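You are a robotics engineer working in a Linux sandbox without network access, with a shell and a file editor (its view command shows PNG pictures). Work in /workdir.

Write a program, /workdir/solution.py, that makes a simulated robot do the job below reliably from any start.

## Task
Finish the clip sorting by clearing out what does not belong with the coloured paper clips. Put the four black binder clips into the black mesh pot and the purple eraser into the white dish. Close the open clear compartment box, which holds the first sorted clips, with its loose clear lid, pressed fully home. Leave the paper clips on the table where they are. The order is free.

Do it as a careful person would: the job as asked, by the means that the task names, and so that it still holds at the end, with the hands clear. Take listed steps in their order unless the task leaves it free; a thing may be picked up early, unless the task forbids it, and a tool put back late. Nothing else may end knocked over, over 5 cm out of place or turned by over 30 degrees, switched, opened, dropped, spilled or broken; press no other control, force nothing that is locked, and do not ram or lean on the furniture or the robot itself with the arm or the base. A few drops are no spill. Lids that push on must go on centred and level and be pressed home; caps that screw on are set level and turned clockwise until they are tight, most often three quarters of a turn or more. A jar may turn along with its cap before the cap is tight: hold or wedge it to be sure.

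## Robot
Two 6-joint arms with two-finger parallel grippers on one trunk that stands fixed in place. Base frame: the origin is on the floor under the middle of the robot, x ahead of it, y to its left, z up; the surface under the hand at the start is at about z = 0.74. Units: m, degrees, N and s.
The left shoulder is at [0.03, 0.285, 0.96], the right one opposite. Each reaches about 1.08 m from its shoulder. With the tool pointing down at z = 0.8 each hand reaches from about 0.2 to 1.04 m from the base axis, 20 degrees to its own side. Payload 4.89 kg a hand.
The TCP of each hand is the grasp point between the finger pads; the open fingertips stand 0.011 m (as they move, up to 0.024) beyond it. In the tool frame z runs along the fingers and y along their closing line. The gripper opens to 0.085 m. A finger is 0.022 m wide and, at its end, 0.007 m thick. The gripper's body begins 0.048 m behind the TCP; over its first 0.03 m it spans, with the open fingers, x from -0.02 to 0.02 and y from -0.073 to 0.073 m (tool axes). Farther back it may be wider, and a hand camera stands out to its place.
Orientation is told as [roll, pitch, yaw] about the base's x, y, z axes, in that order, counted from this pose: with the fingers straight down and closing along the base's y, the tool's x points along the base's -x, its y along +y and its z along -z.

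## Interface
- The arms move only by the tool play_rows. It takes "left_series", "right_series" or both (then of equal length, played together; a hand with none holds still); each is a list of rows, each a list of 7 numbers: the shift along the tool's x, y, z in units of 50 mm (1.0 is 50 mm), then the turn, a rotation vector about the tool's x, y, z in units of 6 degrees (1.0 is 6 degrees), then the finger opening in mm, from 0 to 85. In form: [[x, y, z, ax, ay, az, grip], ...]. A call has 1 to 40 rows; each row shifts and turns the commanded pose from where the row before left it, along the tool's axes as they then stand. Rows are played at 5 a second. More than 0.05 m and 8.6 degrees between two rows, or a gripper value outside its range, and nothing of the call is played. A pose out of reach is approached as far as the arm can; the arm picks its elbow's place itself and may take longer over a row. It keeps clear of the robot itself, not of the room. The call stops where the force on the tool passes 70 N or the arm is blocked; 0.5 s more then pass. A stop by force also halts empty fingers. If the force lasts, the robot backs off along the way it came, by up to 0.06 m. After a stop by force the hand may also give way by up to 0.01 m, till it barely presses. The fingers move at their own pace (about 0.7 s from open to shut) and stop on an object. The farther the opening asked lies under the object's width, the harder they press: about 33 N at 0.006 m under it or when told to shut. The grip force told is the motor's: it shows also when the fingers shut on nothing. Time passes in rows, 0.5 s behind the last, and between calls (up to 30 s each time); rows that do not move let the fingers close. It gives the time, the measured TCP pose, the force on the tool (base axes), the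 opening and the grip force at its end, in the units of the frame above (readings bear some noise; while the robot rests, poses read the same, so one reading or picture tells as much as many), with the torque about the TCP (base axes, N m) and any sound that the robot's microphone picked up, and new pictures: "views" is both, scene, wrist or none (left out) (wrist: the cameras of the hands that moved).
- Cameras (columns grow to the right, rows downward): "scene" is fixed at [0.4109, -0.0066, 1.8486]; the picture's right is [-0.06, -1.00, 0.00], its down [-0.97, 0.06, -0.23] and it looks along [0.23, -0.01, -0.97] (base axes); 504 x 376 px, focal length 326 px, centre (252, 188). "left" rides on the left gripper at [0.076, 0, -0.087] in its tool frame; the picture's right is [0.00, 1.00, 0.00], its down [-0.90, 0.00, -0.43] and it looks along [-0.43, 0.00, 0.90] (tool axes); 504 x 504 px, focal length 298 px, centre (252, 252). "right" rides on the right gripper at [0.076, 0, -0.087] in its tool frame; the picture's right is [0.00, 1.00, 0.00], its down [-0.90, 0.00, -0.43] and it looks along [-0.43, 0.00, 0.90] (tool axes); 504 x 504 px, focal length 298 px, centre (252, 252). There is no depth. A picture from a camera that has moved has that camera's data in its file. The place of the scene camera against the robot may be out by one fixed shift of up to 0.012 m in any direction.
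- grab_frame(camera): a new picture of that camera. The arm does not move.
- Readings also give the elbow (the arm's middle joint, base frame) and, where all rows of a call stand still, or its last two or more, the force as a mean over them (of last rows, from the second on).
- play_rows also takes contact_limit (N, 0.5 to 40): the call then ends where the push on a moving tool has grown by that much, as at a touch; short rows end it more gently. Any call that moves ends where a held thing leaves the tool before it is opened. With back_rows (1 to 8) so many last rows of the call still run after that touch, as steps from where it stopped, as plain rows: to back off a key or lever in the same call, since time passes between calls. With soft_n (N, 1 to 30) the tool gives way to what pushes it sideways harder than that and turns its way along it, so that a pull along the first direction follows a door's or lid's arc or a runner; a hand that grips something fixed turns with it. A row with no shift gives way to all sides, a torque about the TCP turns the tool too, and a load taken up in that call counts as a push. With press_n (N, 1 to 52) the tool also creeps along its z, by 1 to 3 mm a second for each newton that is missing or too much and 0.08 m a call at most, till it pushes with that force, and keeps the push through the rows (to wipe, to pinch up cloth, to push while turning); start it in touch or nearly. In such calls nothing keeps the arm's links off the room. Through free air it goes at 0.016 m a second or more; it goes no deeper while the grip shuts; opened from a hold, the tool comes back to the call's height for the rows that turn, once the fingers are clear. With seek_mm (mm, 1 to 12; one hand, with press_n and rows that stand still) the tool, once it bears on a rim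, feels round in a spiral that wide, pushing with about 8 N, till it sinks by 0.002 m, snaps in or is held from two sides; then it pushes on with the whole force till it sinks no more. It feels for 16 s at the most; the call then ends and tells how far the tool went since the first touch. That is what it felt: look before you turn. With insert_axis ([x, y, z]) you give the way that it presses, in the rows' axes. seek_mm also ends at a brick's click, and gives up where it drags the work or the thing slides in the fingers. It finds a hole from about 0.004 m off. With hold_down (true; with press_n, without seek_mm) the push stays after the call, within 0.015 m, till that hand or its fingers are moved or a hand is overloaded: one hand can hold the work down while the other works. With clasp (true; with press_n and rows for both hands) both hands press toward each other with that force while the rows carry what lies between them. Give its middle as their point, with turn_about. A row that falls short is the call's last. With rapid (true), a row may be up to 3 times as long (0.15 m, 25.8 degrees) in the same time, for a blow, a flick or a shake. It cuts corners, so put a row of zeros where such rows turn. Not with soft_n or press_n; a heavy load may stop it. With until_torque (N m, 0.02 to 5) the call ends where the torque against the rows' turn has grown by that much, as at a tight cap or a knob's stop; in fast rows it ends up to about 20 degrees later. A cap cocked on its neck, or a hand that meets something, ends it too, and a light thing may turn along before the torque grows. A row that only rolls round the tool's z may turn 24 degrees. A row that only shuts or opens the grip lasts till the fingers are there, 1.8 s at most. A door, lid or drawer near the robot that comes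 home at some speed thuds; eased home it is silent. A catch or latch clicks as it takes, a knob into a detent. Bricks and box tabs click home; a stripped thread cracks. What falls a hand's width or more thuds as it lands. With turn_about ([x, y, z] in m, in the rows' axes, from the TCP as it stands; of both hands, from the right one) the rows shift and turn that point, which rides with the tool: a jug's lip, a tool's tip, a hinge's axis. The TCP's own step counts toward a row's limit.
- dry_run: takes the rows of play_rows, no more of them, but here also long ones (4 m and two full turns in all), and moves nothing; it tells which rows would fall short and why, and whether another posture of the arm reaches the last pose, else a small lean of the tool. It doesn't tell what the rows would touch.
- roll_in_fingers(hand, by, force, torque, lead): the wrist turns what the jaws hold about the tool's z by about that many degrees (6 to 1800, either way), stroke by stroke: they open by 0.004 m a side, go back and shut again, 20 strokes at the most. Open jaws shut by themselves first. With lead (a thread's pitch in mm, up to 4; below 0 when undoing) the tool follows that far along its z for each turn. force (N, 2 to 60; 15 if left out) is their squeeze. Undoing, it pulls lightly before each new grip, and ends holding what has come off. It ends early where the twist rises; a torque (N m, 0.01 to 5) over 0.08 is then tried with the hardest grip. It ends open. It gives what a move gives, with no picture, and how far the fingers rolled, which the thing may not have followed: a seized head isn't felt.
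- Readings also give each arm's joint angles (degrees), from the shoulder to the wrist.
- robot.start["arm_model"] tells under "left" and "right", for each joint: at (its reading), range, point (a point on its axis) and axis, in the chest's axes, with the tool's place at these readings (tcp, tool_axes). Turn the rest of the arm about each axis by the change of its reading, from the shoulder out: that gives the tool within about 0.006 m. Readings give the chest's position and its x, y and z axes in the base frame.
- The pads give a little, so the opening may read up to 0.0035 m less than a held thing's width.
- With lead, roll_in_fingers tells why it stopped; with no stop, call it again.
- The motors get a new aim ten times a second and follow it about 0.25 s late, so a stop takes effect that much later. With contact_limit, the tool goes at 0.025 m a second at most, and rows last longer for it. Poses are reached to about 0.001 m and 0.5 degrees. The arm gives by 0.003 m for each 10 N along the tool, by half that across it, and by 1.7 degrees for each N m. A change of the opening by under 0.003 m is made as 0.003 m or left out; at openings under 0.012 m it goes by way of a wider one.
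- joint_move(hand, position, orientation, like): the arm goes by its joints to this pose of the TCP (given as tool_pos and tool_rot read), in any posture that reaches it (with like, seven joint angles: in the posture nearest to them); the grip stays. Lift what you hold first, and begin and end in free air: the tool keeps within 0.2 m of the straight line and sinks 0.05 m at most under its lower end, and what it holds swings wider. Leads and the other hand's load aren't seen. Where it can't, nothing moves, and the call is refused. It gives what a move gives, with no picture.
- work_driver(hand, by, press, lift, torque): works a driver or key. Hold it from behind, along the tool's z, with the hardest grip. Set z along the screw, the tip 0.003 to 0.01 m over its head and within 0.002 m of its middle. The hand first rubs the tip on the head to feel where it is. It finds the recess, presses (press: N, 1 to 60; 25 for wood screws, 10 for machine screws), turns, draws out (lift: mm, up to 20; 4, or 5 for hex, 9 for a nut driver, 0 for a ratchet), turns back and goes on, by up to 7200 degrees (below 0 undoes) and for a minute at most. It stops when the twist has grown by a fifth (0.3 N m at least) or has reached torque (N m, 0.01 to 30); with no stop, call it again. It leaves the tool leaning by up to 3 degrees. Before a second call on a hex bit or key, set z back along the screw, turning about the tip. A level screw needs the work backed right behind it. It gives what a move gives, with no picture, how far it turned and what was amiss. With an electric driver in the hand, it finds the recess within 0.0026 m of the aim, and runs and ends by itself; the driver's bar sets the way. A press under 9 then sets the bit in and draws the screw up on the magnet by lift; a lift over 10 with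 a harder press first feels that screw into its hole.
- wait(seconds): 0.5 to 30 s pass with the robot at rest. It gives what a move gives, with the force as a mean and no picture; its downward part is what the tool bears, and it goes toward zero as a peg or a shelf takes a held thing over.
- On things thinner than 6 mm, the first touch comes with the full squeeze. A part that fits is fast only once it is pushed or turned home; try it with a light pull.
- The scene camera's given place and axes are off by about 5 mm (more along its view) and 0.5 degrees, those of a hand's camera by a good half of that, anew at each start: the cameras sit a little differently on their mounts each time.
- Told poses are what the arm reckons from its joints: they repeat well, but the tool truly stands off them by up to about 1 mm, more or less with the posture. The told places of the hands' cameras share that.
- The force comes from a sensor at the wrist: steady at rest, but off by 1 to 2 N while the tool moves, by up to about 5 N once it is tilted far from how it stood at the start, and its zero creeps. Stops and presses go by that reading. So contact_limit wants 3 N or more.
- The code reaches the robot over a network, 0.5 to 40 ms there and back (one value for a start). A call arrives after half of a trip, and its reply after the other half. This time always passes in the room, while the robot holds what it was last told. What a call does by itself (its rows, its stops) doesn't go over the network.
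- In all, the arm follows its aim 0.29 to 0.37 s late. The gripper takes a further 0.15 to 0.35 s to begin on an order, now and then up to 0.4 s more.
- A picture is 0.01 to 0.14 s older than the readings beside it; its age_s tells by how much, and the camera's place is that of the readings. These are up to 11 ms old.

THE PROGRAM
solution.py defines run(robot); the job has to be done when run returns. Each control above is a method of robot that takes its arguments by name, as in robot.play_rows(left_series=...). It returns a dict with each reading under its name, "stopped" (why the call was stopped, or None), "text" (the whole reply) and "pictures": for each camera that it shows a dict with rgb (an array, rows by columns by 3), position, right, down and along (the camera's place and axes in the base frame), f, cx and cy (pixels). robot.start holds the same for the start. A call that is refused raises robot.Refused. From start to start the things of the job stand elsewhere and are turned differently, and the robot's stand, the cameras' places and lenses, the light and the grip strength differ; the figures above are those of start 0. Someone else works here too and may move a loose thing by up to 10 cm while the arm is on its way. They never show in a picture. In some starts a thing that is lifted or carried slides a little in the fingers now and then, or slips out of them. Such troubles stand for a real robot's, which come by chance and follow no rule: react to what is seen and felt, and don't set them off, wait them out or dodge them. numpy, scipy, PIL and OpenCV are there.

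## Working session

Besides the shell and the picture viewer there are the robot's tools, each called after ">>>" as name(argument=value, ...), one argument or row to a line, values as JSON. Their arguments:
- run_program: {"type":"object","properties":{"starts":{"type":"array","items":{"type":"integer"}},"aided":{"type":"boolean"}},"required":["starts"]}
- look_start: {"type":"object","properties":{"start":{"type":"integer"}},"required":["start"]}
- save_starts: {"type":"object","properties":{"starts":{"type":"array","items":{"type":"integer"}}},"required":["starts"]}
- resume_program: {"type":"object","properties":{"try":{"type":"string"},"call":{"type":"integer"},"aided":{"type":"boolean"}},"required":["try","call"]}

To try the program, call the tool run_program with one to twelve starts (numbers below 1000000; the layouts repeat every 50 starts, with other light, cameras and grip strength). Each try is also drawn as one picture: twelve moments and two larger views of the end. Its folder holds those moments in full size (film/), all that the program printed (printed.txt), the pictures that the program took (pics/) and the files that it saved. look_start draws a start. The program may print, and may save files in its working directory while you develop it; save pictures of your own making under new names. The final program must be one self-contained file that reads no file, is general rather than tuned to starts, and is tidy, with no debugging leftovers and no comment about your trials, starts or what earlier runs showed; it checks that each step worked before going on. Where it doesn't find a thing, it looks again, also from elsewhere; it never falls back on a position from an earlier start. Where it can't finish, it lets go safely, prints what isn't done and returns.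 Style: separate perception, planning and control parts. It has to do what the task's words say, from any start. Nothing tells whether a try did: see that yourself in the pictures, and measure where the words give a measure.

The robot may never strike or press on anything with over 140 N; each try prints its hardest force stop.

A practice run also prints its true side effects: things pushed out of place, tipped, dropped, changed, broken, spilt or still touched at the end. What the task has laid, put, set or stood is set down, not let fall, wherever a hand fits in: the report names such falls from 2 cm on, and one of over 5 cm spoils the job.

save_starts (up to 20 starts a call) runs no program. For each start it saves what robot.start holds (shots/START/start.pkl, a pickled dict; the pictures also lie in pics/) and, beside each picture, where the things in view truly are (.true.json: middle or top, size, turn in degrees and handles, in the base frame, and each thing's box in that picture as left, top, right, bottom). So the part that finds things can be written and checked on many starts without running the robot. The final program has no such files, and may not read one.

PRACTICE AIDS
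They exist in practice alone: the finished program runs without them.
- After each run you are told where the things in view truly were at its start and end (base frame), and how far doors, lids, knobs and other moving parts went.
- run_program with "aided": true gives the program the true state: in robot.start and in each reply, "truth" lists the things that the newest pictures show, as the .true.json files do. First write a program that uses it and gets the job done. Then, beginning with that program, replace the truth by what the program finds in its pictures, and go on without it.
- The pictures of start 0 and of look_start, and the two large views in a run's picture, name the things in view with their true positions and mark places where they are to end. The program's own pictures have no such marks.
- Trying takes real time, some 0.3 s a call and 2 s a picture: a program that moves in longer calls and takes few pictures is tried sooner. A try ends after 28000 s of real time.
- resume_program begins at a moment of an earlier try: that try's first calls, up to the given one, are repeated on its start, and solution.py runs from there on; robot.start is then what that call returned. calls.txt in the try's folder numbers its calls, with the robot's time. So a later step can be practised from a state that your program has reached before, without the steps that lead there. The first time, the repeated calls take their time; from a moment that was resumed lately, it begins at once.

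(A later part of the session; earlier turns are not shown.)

>>> run_program(
  starts=[450,451,452,453,454,455,456,457,462,490],
)

```text
start 450: the program ran to its end; ended at 731 s after 294 calls; force stops 0; side effects: none; picture: runs/068_start450/film.png
truly, at the start (base frame, m): compartment box middle [0.49, 0.103, 0.75], turned -90.0 degrees; binder clip middle [0.849, -0.104, 0.748], turned -92.0 degrees; pen pot middle [0.61, -0.233, 0.789], turned 86.0 degrees; binder clip middle [0.769, -0.009, 0.748], turned -139.0 degrees; binder clip middle [0.81, 0.26, 0.748], turned -178.0 degrees; binder clip middle [0.662, 0.024, 0.748], turned -162.0 degrees; eraser middle [1.001, 0.213, 0.746], turned -164.0 degrees; weighing dish middle [0.994, -0.27, 0.752], turned -13.0 degrees; paper clip middle [0.503, 0.13, 0.743], turned -90.0 degrees; paper clip middle [0.477, 0.131, 0.743], turned -90.0 degrees; power key middle [0.718, -0.245, 0.757], slid to -0.0 (shut 0.0, open 0.002); tare key middle [0.718, -0.325, 0.757], slid to -0.0 (shut 0.0, open 0.002); counting scale middle [0.76, -0.285, 0.751], turned -90.0 degrees; paper clip middle [0.503, 0.069, 0.743], turned -90.0 degrees; paper clip middle [0.477, 0.069, 0.743], turned -90.0 degrees; box lid middle [0.54, -0.06, 0.743], turned -90.0 degrees
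truly, at the end (base frame, m): compartment box middle [0.495, 0.098, 0.75], turned -90.0 degrees; binder clip middle [0.603, -0.229, 0.752], turned -92.0 degrees; pen pot middle [0.609, -0.23, 0.789], turned 91.0 degrees; binder clip middle [0.614, -0.232, 0.762], turned -115.0 degrees; binder clip middle [0.614, -0.242, 0.77], turned 129.0 degrees; binder clip middle [0.616, -0.228, 0.756], turned 154.0 degrees; eraser middle [0.993, -0.27, 0.762], turned 152.0 degrees; weighing dish middle [0.993, -0.269, 0.752], turned -13.0 degrees
truly, parts that move: power key slides from 0 (shut) to 2 (open) mm: -0 at the start, -0 to -0 on the way, -0 at the end; tare key slides from 0 (shut) to 2 (open) mm: -0 at the start, -0 to -0 on the way, -0 at the end; blue-edged board turns from 4 (shut) to -50 (open) degrees: 0 at the start, 0 to 0 on the way, 0 at the end; wide cable flap turns from 0 (shut) to 100 (open) degrees: -0 at the start, -0 to -0 on the way, -0 at the end; narrow cable flap turns from 0 (shut) to 100 (open) degrees: -0 at the start, -0 to -0 on the way, -0 at the end
Looking again, since the lid slipped from the fingers.
Looking again, since the eraser slipped from the fingers.
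The job is done.

start 451: the program ran to its end; ended at 467 s after 194 calls; force stops 0; side effects: none; picture: runs/068_start451/film.png
truly, at the start (base frame, m): compartment box middle [0.49, 0.103, 0.75], turned -90.0 degrees; binder clip middle [0.89, -0.09, 0.748], turned -90.0 degrees; pen pot middle [0.64, -0.151, 0.789], turned -93.0 degrees; binder clip middle [0.742, -0.05, 0.748], turned -157.0 degrees; binder clip middle [0.791, 0.225, 0.748], turned -111.0 degrees; binder clip middle [0.662, -0.005, 0.748], turned 123.0 degrees; eraser middle [0.722, 0.258, 0.746], turned 79.0 degrees; weighing dish middle [0.902, -0.257, 0.752], turned 8.0 degrees; power key middle [0.718, -0.245, 0.757], slid to -0.0 (shut 0.0, open 0.002); tare key middle [0.718, -0.325, 0.757], slid to -0.0 (shut 0.0, open 0.002); counting scale middle [0.76, -0.285, 0.751], turned -90.0 degrees; box lid middle [0.54, -0.06, 0.743], turned -90.0 degrees; paper clip middle [0.503, 0.13, 0.743], turned -90.0 degrees; pick-up magnet middle [0.75, -0.51, 0.77], turned -90.0 degrees; paper clip middle [0.477, 0.131, 0.743], turned -90.0 degrees; paper clip middle [0.503, 0.069, 0.743], turned -90.0 degrees
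truly, at the end (base frame, m): compartment box middle [0.495, 0.099, 0.75], turned -90.0 degrees; binder clip middle [0.65, -0.156, 0.767], turned 101.0 degrees; pen pot middle [0.64, -0.145, 0.789], turned -100.0 degrees; binder clip middle [0.64, -0.152, 0.752], turned -167.0 degrees; binder clip middle [0.625, -0.16, 0.776], turned -141.0 degrees; binder clip middle [0.666, -0.151, 0.769], turned 75.0 degrees; eraser middle [0.903, -0.255, 0.762], turned 32.0 degrees; weighing dish middle [0.903, -0.256, 0.752], turned 7.0 degrees
truly, parts that move: power key slides from 0 (shut) to 2 (open) mm: -0 at the start, -0 to -0 on the way, -0 at the end; tare key slides from 0 (shut) to 2 (open) mm: -0 at the start, -0 to -0 on the way, -0 at the end; blue-edged board turns from 4 (shut) to -50 (open) degrees: 0 at the start, 0 to 0 on the way, 0 at the end
The job is done.

start 452: the program ran to its end; ended at 472 s after 193 calls; force stops 0; side effects: none; picture: runs/068_start452/film.png
truly, at the start (base frame, m): compartment box middle [0.54, 0.153, 0.75], turned -90.0 degrees; binder clip middle [0.954, -0.061, 0.748], turned -88.0 degrees; pen pot middle [0.608, -0.289, 0.789], turned -137.0 degrees; binder clip middle [0.864, 0.002, 0.748], turned -118.0 degrees; binder clip middle [0.897, 0.265, 0.748], turned 143.0 degrees; binder clip middle [0.643, 0.077, 0.748], turned -134.0 degrees; eraser middle [0.992, 0.286, 0.746], turned 32.0 degrees; weighing dish middle [1.099, -0.218, 0.752], turned -102.0 degrees; paper clip middle [0.553, 0.18, 0.743], turned -90.0 degrees; paper clip middle [0.527, 0.18, 0.743], turned -90.0 degrees; paper clip middle [0.553, 0.119, 0.743], turned -90.0 degrees; paper clip middle [0.527, 0.119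, 0.743], turned -90.0 degrees; tare key middle [0.768, -0.275, 0.757], slid to -0.0 (shut 0.0, open 0.002); power key middle [0.768, -0.195, 0.757], slid to -0.0 (shut 0.0, open 0.002); counting scale middle [0.81, -0.235, 0.751], turned -90.0 degrees; box lid middle [0.59, -0.01, 0.743], turned -90.0 degrees
truly, at the end (base frame, m): compartment box middle [0.546, 0.147, 0.75], turned -90.0 degrees; binder clip middle [0.621, -0.291, 0.76], turned -47.0 degrees; pen pot middle [0.607, -0.286, 0.789], turned -131.0 degrees; binder clip middle [0.603, -0.3, 0.758], turned -123.0 degrees; binder clip middle [0.618, -0.287, 0.77], turned -176.0 degrees; binder clip middle [0.604, -0.28, 0.752], turned -157.0 degrees; eraser middle [1.101, -0.218, 0.761], turned -87.0 degrees; weighing dish middle [1.099, -0.218, 0.752], turned -102.0 degrees
truly, parts that move: tare key slides from 0 (shut) to 2 (open) mm: -0 at the start, -0 to -0 on the way, -0 at the end; power key slides from 0 (shut) to 2 (open) mm: -0 at the start, -0 to -0 on the way, -0 at the end; blue-edged board turns from 4 (shut) to -50 (open) degrees: 0 at the start, 0 to 0 on the way, 0 at the end; wide cable flap turns from 0 (shut) to 100 (open) degrees: -0 at the start, -0 to -0 on the way, -0 at the end
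The job is done.

start 453: the program ran to its end; ended at 417 s after 179 calls; force stops 0; side effects: none; picture: runs/068_start453/film.png
truly, at the start (base frame, m): compartment box middle [0.49, 0.103, 0.75], turned -90.0 degrees; binder clip middle [0.888, -0.13, 0.748], turned 175.0 degrees; pen pot middle [0.599, -0.269, 0.789], turned 65.0 degrees; binder clip middle [0.811, 0.005, 0.748], turned 0.0 degrees; binder clip middle [0.868, 0.246, 0.748], turned -46.0 degrees; binder clip middle [0.68, 0.058, 0.748], turned 16.0 degrees; eraser middle [0.987, 0.199, 0.746], turned 142.0 degrees; weighing dish middle [0.796, -0.115, 0.752], turned -122.0 degrees; outer white lead middle [0.868, 0.405, 0.743]; inner white lead middle [0.858, 0.428, 0.743]; paper clip middle [0.503, 0.131, 0.743], turned -90.0 degrees; box lid middle [0.54, -0.06, 0.743], turned -90.0 degrees; paper clip middle [0.477, 0.131, 0.743], turned -90.0 degrees; power key middle [0.718, -0.245, 0.757], slid to -0.0 (shut 0.0, open 0.002)
truly, at the end (base frame, m): compartment box middle [0.494, 0.099, 0.75], turned -91.0 degrees; binder clip middle [0.606, -0.266, 0.762], turned 125.0 degrees; pen pot middle [0.6, -0.27, 0.789], turned 67.0 degrees; binder clip middle [0.6, -0.276, 0.771], turned -12.0 degrees; binder clip middle [0.588, -0.257, 0.776], turned -109.0 degrees; binder clip middle [0.601, -0.267, 0.752], turned -26.0 degrees; eraser middle [0.793, -0.116, 0.761], turned 85.0 degrees; weighing dish middle [0.796, -0.116, 0.752], turned -122.0 degrees
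truly, parts that move: power key slides from 0 (shut) to 2 (open) mm: -0 at the start, -0 to -0 on the way, -0 at the end; blue-edged board turns from 4 (shut) to -50 (open) degrees: 0 at the start, 0 to 0 on the way, 0 at the end; tare key slides from 0 (shut) to 2 (open) mm: -0 at the start, -0 to -0 on the way, -0 at the end; wide cable flap turns from 0 (shut) to 100 (open) degrees: -0 at the start, -0 to -0 on the way, -0 at the end
The job is done.

start 454: the program ran to its end; ended at 466 s after 194 calls; force stops 0; side effects: none; picture: runs/068_start454/film.png
truly, at the start (base frame, m): compartment box middle [0.54, 0.103, 0.75], turned -90.0 degrees; binder clip middle [0.942, -0.17, 0.748], turned 172.0 degrees; pen pot middle [0.575, -0.204, 0.789], turned 106.0 degrees; binder clip middle [0.826, -0.016, 0.748], turned 78.0 degrees; binder clip middle [0.922, 0.145, 0.748], turned -91.0 degrees; binder clip middle [0.669, 0.011, 0.748], turned -47.0 degrees; eraser middle [0.807, 0.122, 0.746], turned 78.0 degrees; weighing dish middle [1.029, -0.299, 0.752], turned -157.0 degrees; tare key middle [0.768, -0.325, 0.757], slid to -0.0 (shut 0.0, open 0.002); paper clip middle [0.553, 0.13, 0.743], turned -90.0 degrees; paper clip middle [0.553, 0.069, 0.743], turned -90.0 degrees; pick-up magnet middle [0.8, -0.51, 0.77], turned -90.0 degrees; power key middle [0.768, -0.245, 0.757], slid to -0.0 (shut 0.0, open 0.002); counting scale middle [0.81, -0.285, 0.751], turned -90.0 degrees; box lid middle [0.59, -0.06, 0.743], turned -90.0 degrees
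truly, at the end (base frame, m): compartment box middle [0.54, 0.101, 0.75], turned -90.0 degrees; binder clip middle [0.571, -0.201, 0.764], turned 166.0 degrees; pen pot middle [0.573, -0.206, 0.789], turned 107.0 degrees; binder clip middle [0.579, -0.196, 0.756], turned 51.0 degrees; binder clip middle [0.571, -0.206, 0.772], turned -98.0 degrees; binder clip middle [0.572, -0.205, 0.752], turned -61.0 degrees; eraser middle [1.03, -0.3, 0.761], turned -22.0 degrees; weighing dish middle [1.03, -0.3, 0.752], turned -157.0 degrees
truly, parts that move: tare key slides from 0 (shut) to 2 (open) mm: -0 at the start, -0 to -0 on the way, -0 at the end; power key slides from 0 (shut) to 2 (open) mm: -0 at the start, -0 to -0 on the way, -0 at the end; blue-edged board turns from 4 (shut) to -50 (open) degrees: 0 at the start, 0 to 0 on the way, 0 at the end
The job is done.

start 455: the program ran to its end; ended at 456 s after 190 calls; force stops 0; side effects: none; picture: runs/068_start455/film.png
truly, at the start (base frame, m): compartment box middle [0.49, 0.053, 0.75], turned -90.0 degrees; binder clip middle [0.907, -0.124, 0.748], turned -42.0 degrees; pen pot middle [0.494, -0.271, 0.789], turned 116.0 degrees; binder clip middle [0.806, -0.081, 0.748], turned 123.0 degrees; binder clip middle [0.85, 0.18, 0.748], turned -149.0 degrees; binder clip middle [0.613, -0.03, 0.748], turned 21.0 degrees; eraser middle [0.724, -0.094, 0.746], turned -2.0 degrees; weighing dish middle [1.042, -0.246, 0.752], turned 127.0 degrees; paper clip middle [0.503, 0.081, 0.743], turned -90.0 degrees; paper clip middle [0.477, 0.081, 0.743], turned -90.0 degrees; tare key middle [0.718, -0.375, 0.757], slid to -0.0 (shut 0.0, open 0.002); power key middle [0.718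, -0.295, 0.757], slid to -0.0 (shut 0.0, open 0.002); paper clip middle [0.503, 0.019, 0.743], turned -90.0 degrees; counting scale middle [0.76, -0.335, 0.751], turned -90.0 degrees; paper clip middle [0.477, 0.019, 0.743], turned -90.0 degrees
truly, at the end (base frame, m): compartment box middle [0.494, 0.049, 0.75], turned -90.0 degrees; binder clip middle [0.494, -0.257, 0.764], turned -72.0 degrees; pen pot middle [0.495, -0.271, 0.789], turned 115.0 degrees; binder clip middle [0.496, -0.274, 0.759], turned 96.0 degrees; binder clip middle [0.497, -0.264, 0.775], turned 172.0 degrees; binder clip middle [0.488, -0.274, 0.752], turned 3.0 degrees; eraser middle [1.043, -0.246, 0.761], turned -8.0 degrees; weighing dish middle [1.042, -0.246, 0.752], turned 127.0 degrees
truly, parts that move: tare key slides from 0 (shut) to 2 (open) mm: -0 at the start, -0 to -0 on the way, -0 at the end; power key slides from 0 (shut) to 2 (open) mm: -0 at the start, -0 to -0 on the way, -0 at the end; blue-edged board turns from 4 (shut) to -50 (open) degrees: 0 at the start, 0 to 0 on the way, 0 at the end; wide cable flap turns from 0 (shut) to 100 (open) degrees: -0 at the start, -0 to -0 on the way, -0 at the end; narrow cable flap turns from 0 (shut) to 100 (open) degrees: -0 at the start, -0 to -0 on the way, -0 at the end
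The job is done.

start 456: the program ran to its end; ended at 448 s after 195 calls; force stops 0; side effects: none; picture: runs/068_start456/film.png
truly, at the start (base frame, m): compartment box middle [0.34, 0.053, 0.75], turned -90.0 degrees; binder clip middle [0.727, -0.156, 0.748], turned 111.0 degrees; pen pot middle [0.58, -0.18, 0.789], turned 142.0 degrees; binder clip middle [0.65, -0.06, 0.748], turned -60.0 degrees; binder clip middle [0.655, 0.152, 0.748], turned 122.0 degrees; binder clip middle [0.556, -0.018, 0.748], turned 36.0 degrees; eraser middle [0.791, 0.188, 0.746], turned -38.0 degrees; weighing dish middle [0.92, -0.192, 0.752], turned -108.0 degrees; power key middle [0.568, -0.295, 0.757], slid to -0.0 (shut 0.0, open 0.002); paper clip middle [0.353, 0.081, 0.743], turned -90.0 degrees; tare key middle [0.568, -0.375, 0.757], slid to -0.0 (shut 0.0, open 0.002); paper clip middle [0.327, 0.081, 0.743], turned -90.0 degrees; counting scale middle [0.61, -0.335, 0.751], turned -90.0 degrees; outer white lead middle [0.718, 0.355, 0.743]; inner white lead middle [0.708, 0.377, 0.743]; paper clip middle [0.353, 0.019, 0.743], turned -90.0 degrees
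truly, at the end (base frame, m): compartment box middle [0.345, 0.048, 0.75], turned -90.0 degrees; binder clip middle [0.591, -0.178, 0.763], turned 142.0 degrees; pen pot middle [0.589, -0.183, 0.789], turned 134.0 degrees; binder clip middle [0.588, -0.187, 0.752], turned -78.0 degrees; binder clip middle [0.584, -0.188, 0.772], turned 106.0 degrees; binder clip middle [0.597, -0.179, 0.756], turned 29.0 degrees; eraser middle [0.918, -0.192, 0.762], turned -58.0 degrees; weighing dish middle [0.919, -0.191, 0.752], turned -108.0 degrees
truly, parts that move: power key slides from 0 (shut) to 2 (open) mm: -0 at the start, -0 to -0 on the way, -0 at the end; tare key slides from 0 (shut) to 2 (open) mm: -0 at the start, -0 to -0 on the way, -0 at the end; blue-edged board turns from 4 (shut) to -50 (open) degrees: 0 at the start, 0 to 0 on the way, 0 at the end
The job is done.

start 457: the program ran to its end; ended at 565 s after 238 calls; force stops 0; side effects: none; picture: runs/068_start457/film.png
truly, at the start (base frame, m): compartment box middle [0.44, 0.103, 0.75], turned -90.0 degrees; binder clip middle [0.826, -0.116, 0.748], turned 76.0 degrees; pen pot middle [0.532, -0.344, 0.789], turned -12.0 degrees; binder clip middle [0.75, -0.01, 0.748], turned -60.0 degrees; binder clip middle [0.778, 0.22, 0.748], turned 6.0 degrees; binder clip middle [0.668, 0.019, 0.748], turned 87.0 degrees; eraser middle [0.928, 0.18, 0.746], turned 155.0 degrees; weighing dish middle [0.954, -0.203, 0.752], turned -134.0 degrees; power key middle [0.668, -0.245, 0.757], slid to -0.0 (shut 0.0, open 0.002); box lid middle [0.49, -0.06, 0.743], turned -90.0 degrees; paper clip middle [0.453, 0.131, 0.743], turned -90.0 degrees; tare key middle [0.668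, -0.325, 0.757], slid to -0.0 (shut 0.0, open 0.002); paper clip middle [0.427, 0.131, 0.743], turned -90.0 degrees; counting scale middle [0.71, -0.285, 0.751], turned -90.0 degrees; paper clip middle [0.453, 0.069, 0.743], turned -90.0 degrees; paper clip middle [0.427, 0.069, 0.743], turned -90.0 degrees
truly, at the end (base frame, m): compartment box middle [0.445, 0.098, 0.75], turned -90.0 degrees; pen pot middle [0.532, -0.342, 0.789], turned -10.0 degrees; binder clip middle [0.526, -0.342, 0.76], turned -84.0 degrees; binder clip middle [0.525, -0.332, 0.775], turned -29.0 degrees; binder clip middle [0.53, -0.336, 0.769], turned 44.0 degrees; eraser middle [0.954, -0.203, 0.763], turned 158.0 degrees; weighing dish middle [0.954, -0.203, 0.752], turned -134.0 degrees
truly, parts that move: power key slides from 0 (shut) to 2 (open) mm: -0 at the start, -0 to -0 on the way, -0 at the end; tare key slides from 0 (shut) to 2 (open) mm: -0 at the start, -0 to -0 on the way, -0 at the end; blue-edged board turns from 4 (shut) to -50 (open) degrees: 0 at the start, 0 to 0 on the way, 0 at the end
Looking again, since the binder clip slipped from the fingers.
The job is done.

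start 462: the program ran to its end; ended at 444 s after 191 calls; force stops 0; side effects: none; picture: runs/068_start462/film.png
truly, at the start (base frame, m): compartment box middle [0.34, 0.053, 0.75], turned -90.0 degrees; binder clip middle [0.762, -0.111, 0.748], turned -83.0 degrees; pen pot middle [0.522, -0.183, 0.789], turned -103.0 degrees; binder clip middle [0.672, -0.055, 0.748], turned -121.0 degrees; binder clip middle [0.677, 0.197, 0.748], turned 30.0 degrees; binder clip middle [0.416, -0.03, 0.748], turned 87.0 degrees; eraser middle [0.605, 0.116, 0.746], turned 133.0 degrees; weighing dish middle [0.921, -0.088, 0.752], turned -134.0 degrees; power key middle [0.568, -0.295, 0.757], slid to -0.0 (shut 0.0, open 0.002); counting scale middle [0.61, -0.335, 0.751], turned -90.0 degrees; tare key middle [0.568, -0.375, 0.757], slid to -0.0 (shut 0.0, open 0.002); outer white lead middle [0.718, 0.355, 0.743]; inner white lead middle [0.708, 0.377, 0.743]; paper clip middle [0.763, 0.056, 0.743], turned -149.0 degrees; paper clip middle [0.746, 0.045, 0.741], turned -116.0 degrees; paper clip middle [0.753, -0.083, 0.741], turned 1.0 degrees
truly, at the end (base frame, m): compartment box middle [0.345, 0.048, 0.75], turned -90.0 degrees; binder clip middle [0.523, -0.197, 0.766], turned -91.0 degrees; pen pot middle [0.522, -0.186, 0.789], turned -102.0 degrees; binder clip middle [0.512, -0.189, 0.756], turned -175.0 degrees; binder clip middle [0.527, -0.19, 0.773], turned -4.0 degrees; binder clip middle [0.524, -0.193, 0.752], turned 84.0 degrees; eraser middle [0.922, -0.09, 0.762], turned 69.0 degrees; weighing dish middle [0.921, -0.09, 0.752], turned -134.0 degrees
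truly, parts that move: power key slides from 0 (shut) to 2 (open) mm: -0 at the start, -0 to -0 on the way, -0 at the end; tare key slides from 0 (shut) to 2 (open) mm: -0 at the start, -0 to -0 on the way, -0 at the end; blue-edged board turns from 4 (shut) to -50 (open) degrees: 0 at the start, 0 to 0 on the way, 0 at the end; wide cable flap turns from 0 (shut) to 100 (open) degrees: -0 at the start, -0 to -0 on the way, -0 at the end; narrow cable flap turns from 0 (shut) to 100 (open) degrees: -0 at the start, -0 to -0 on the way, -0 at the end
The job is done.

start 490: the program ran to its end; ended at 428 s after 181 calls; force stops 0; side effects: none; picture: runs/068_start490/film.png
truly, at the start (base frame, m): compartment box middle [0.39, 0.203, 0.75], turned -90.0 degrees; binder clip middle [0.751, 0.002, 0.748], turned 45.0 degrees; pen pot middle [0.456, -0.248, 0.789], turned -1.0 degrees; binder clip middle [0.679, 0.11, 0.748], turned -53.0 degrees; binder clip middle [0.74, 0.3, 0.748], turned -155.0 degrees; binder clip middle [0.495, 0.124, 0.748], turned -158.0 degrees; eraser middle [0.626, -0.026, 0.746], turned 107.0 degrees; weighing dish middle [0.95, 0.03, 0.752], turned 43.0 degrees; tare key middle [0.618, -0.225, 0.757], slid to -0.0 (shut 0.0, open 0.002); power key middle [0.618, -0.145, 0.757], slid to -0.0 (shut 0.0, open 0.002); counting scale middle [0.66, -0.185, 0.751], turned -90.0 degrees; paper clip middle [0.403, 0.231, 0.743], turned -90.0 degrees; paper clip middle [0.377, 0.231, 0.743], turned -90.0 degrees; paper clip middle [0.403, 0.169, 0.743], turned -90.0 degrees; pick-up magnet middle [0.65, -0.41, 0.77], turned -90.0 degrees; paper clip middle [0.377, 0.169, 0.743], turned -90.0 degrees
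truly, at the end (base frame, m): compartment box middle [0.395, 0.198, 0.75], turned -90.0 degrees; binder clip middle [0.452, -0.254, 0.756], turned 45.0 degrees; pen pot middle [0.459, -0.247, 0.789], turned -3.0 degrees; binder clip middle [0.453, -0.247, 0.764], turned -70.0 degrees; binder clip middle [0.461, -0.254, 0.771], turned 172.0 degrees; binder clip middle [0.458, -0.248, 0.752], turned 147.0 degrees; eraser middle [0.951, 0.026, 0.761], turned 130.0 degrees; weighing dish middle [0.951, 0.027, 0.752], turned 43.0 degrees
truly, parts that move: tare key slides from 0 (shut) to 2 (open) mm: -0 at the start, -0 to -0 on the way, -0 at the end; power key slides from 0 (shut) to 2 (open) mm: -0 at the start, -0 to -0 on the way, -0 at the end; blue-edged board turns from 4 (shut) to -50 (open) degrees: 0 at the start, 0 to 0 on the way, 0 at the end
The job is done.
```

```bash
cd /workdir; ls; ls dev; cat dev/build.sh; wc -l src/*.py; ls -d */ | head -50
```

```text
dev
log.txt
pics
runs
shots
solution.py
src
start0
view
b48.png
build.sh
c211.py
carry.py
clear.py
common.py
droplog.py
endcheck.png
endcheck.py
final_v1.py
final_v2.py
final_v3.py
final_v4.py
inhand.py
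job_survey.py
lib.py
lib0.py
lidlog.sh
looks.py
lowpics.py
map48.pkl
maperr.py
maps
med.py
missed.py
mkmaps.py
mont.py
potpics.py
screens.py
simplan.py
slides.py
src_backup_ctx0424
src_backup_v3b
summ.py
t1.py
t10.py
t11.py
t12.py
t13.py
t14.py
t15.py
t16.py
t17.py
t18.py
t19.py
t2.py
t20.py
t21.py
t22.py
t23.py
t24.py
t25.py
t26.py
t27.py
t28.py
t29.py
t3.py
t30.py
t31.py
t32.py
t33.py
t34.py
t35.py
t36.py
t37.py
t38.py
t39.py
t4.py
t40.py
t41.py
t42.py
t48.py
t49.py
t5.py
t50.py
t51.py
t52.py
t53.py
t54.py
t55.py
t56.py
t57.py
t58.py
t59.py
t6.py
t60.py
t61.py
t62.py
t63.py
t64.py
t65.py
t7.py
t8.py
t9.py
tab.py
trace.py
wall.py
x_clipslide.py
x_drop.py
x_drop2.py
x_lid.py
x_lidonly.py
x_look.py
x_pot.py
x_probe.py
x_resume.py
x_resume0.py
x_scale.py
x_servo.py
x_slide.py
x_vain.py
#!/bin/bash
cd /workdir; cat src/[a-f]*.py $1 > solution.py; python3 -c "import solution" && wc -l solution.py
   20 src/a_head.py
  262 src/b_models.py
  205 src/c1_view.py
  276 src/c2_fit.py
   64 src/c3_table.py
  491 src/d_plan.py
  121 src/e_control.py
  400 src/f_job.py
 1839 total
dev/
pics/
runs/
shots/
src/
start0/
view/
```

```bash
cd /workdir; cat dev/endcheck.py; cat dev/potpics.py
```

```text
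import sys, glob, json, numpy as np, cv2
sys.path.insert(0,'/workdir')
import solution as S
from PIL import Image
def views_of(run):
    out=[]
    for j in sorted(glob.glob(run+'/pics/*.json')):
        d=json.load(open(j))
        if 'scene' in j: continue
        d['rgb']=np.array(Image.open(j[:-4]+'png').convert('RGB'))
        ax=np.column_stack([d['right'],d['down'],d['along']])
        camrot=S.Rotation.from_matrix(ax).as_matrix()
        local=S.Rotation.from_matrix(np.array([[0,1,0],[-0.9012,0,-0.4335],[-0.4335,0,0.9012]]).T).as_matrix()
        rot=camrot@local.T
        tool=S.Pose(np.array(d['position'])-rot@[0.076,0,-0.087],rot)
        out.append((j,S.View(d,tool,0.085)))
    return out
rows=[]
for spec in sys.argv[1:]:
    run,x,y=spec.split(':'); xy=np.array([float(x),float(y)])
    vs=views_of('runs/'+run)[-16:]
    last=[]
    for side in ('left','right'):
        v=[v for j,v in vs if side in j.split('/')[-1]]
        e=S.mount_error(v[2:]); last+=[w.corrected(e) for w in v]
    box=S.BOX.lying(xy,np.pi/2)
    near=S.showing(last,S.BOX,box,6)
    # height of the lid's outline by all near views
    best=None
    for z0 in (0.015,0.017,0.019,0.021,0.024):
        f=S.refine(S.LID,box.raised(z0),near,np.diag([.001,.001,.001,.02,.02,.02]),0.002,400)
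        if best is None or f.score>best.score: best=f
    tilt=np.degrees(np.arccos(best.pose.rot[2,2]))
    print(run,'lid underside z-table %.4f tilt %.1f off %.4f score %.2f'%(best.pose.pos[2]-S.TABLE,tilt,np.linalg.norm(best.xy-xy),best.score),flush=True)
    tiles=[]
    for v in near[:2]:
        c=v.camera.project(box.pos+[0,0,.012]); r=0.065*v.camera.scale(box.pos)
        M=np.array([[125/r,0,125-c[0]*125/r],[0,125/r,125-c[1]*125/r]])
        tiles.append(cv2.warpAffine(v.rgb,M,(250,250),flags=cv2.INTER_CUBIC))
    t=np.vstack(tiles+[np.zeros((250,250,3),np.uint8)]*(2-len(tiles))).copy(); cv2.putText(t,run[-2:],(4,16),0,.55,(255,255,0),2)
    rows.append(t)
while len(rows)%5: rows.append(np.zeros_like(rows[0]))
Image.fromarray(np.vstack([np.hstack(rows[i:i+5]) for i in range(0,len(rows),5)])).save('dev/endcheck.png')
from lib import *
rows=[]
for a in sys.argv[1:]:
    run,x,y=a.split(':');d='/workdir/runs/'+run;L=open(d+'/log.txt').read().split('\n')
    pics=sorted(f for f in glob.glob(d+'/pics/*.png') if not f.split('/')[-1].startswith('000'))
    idx=[i for i,l in enumerate(L) if ' pic ' in l]
    pot=Thing(POT,POT.lying((float(x),float(y)),0).raised(-0.02))
    ks=[next(k for k,j in enumerate(idx) if j>i) for i,l in enumerate(L) if l.startswith('pot_in_place')]
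    r=[zoom(view_of(pics[k]),pot,0.075,300,bare=True) for k in ks][:5]
    r=[u8(255*(q/255.)**0.6,1) for q in r];rows.append(np.hstack(r+[r[0]*0]*(5-len(r))))
cv2.imwrite('../view/z.png',np.vstack(rows))
```

```bash
cd /workdir; ls runs | tail -12; python3 dev/endcheck.py 068_start450:0.495:0.098 068_start451:0.495:0.099 068_start452:0.546:0.147 068_start453:0.494:0.099 068_start454:0.54:0.101 068_start455:0.494:0.049 068_start456:0.345:0.048 068_start457:0.445:0.098 068_start462:0.345:0.048 068_start490:0.395:0.198; cd dev; python3 potpics.py 068_start457:0.532:-0.342
```

```text
066_start449
067_start440
068_start450
068_start451
068_start452
068_start453
068_start454
068_start455
068_start456
068_start457
068_start462
068_start490
068_start450 lid underside z-table 0.0155 tilt 1.3 off 0.0025 score 0.76
068_start451 lid underside z-table 0.0141 tilt 1.5 off 0.0029 score 0.81
068_start452 lid underside z-table 0.0165 tilt 1.9 off 0.0024 score 0.72
068_start453 lid underside z-table 0.0156 tilt 1.3 off 0.0011 score 0.67
068_start454 lid underside z-table 0.0138 tilt 0.9 off 0.0022 score 0.64
068_start455 lid underside z-table 0.0154 tilt 1.1 off 0.0032 score 0.64
068_start456 lid underside z-table 0.0153 tilt 0.6 off 0.0029 score 0.56
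068_start457 lid underside z-table 0.0168 tilt 0.9 off 0.0023 score 0.58
068_start462 lid underside z-table 0.0158 tilt 1.1 off 0.0031 score 0.40
068_start490 lid underside z-table 0.0162 tilt 0.9 off 0.0018 score 0.78
```

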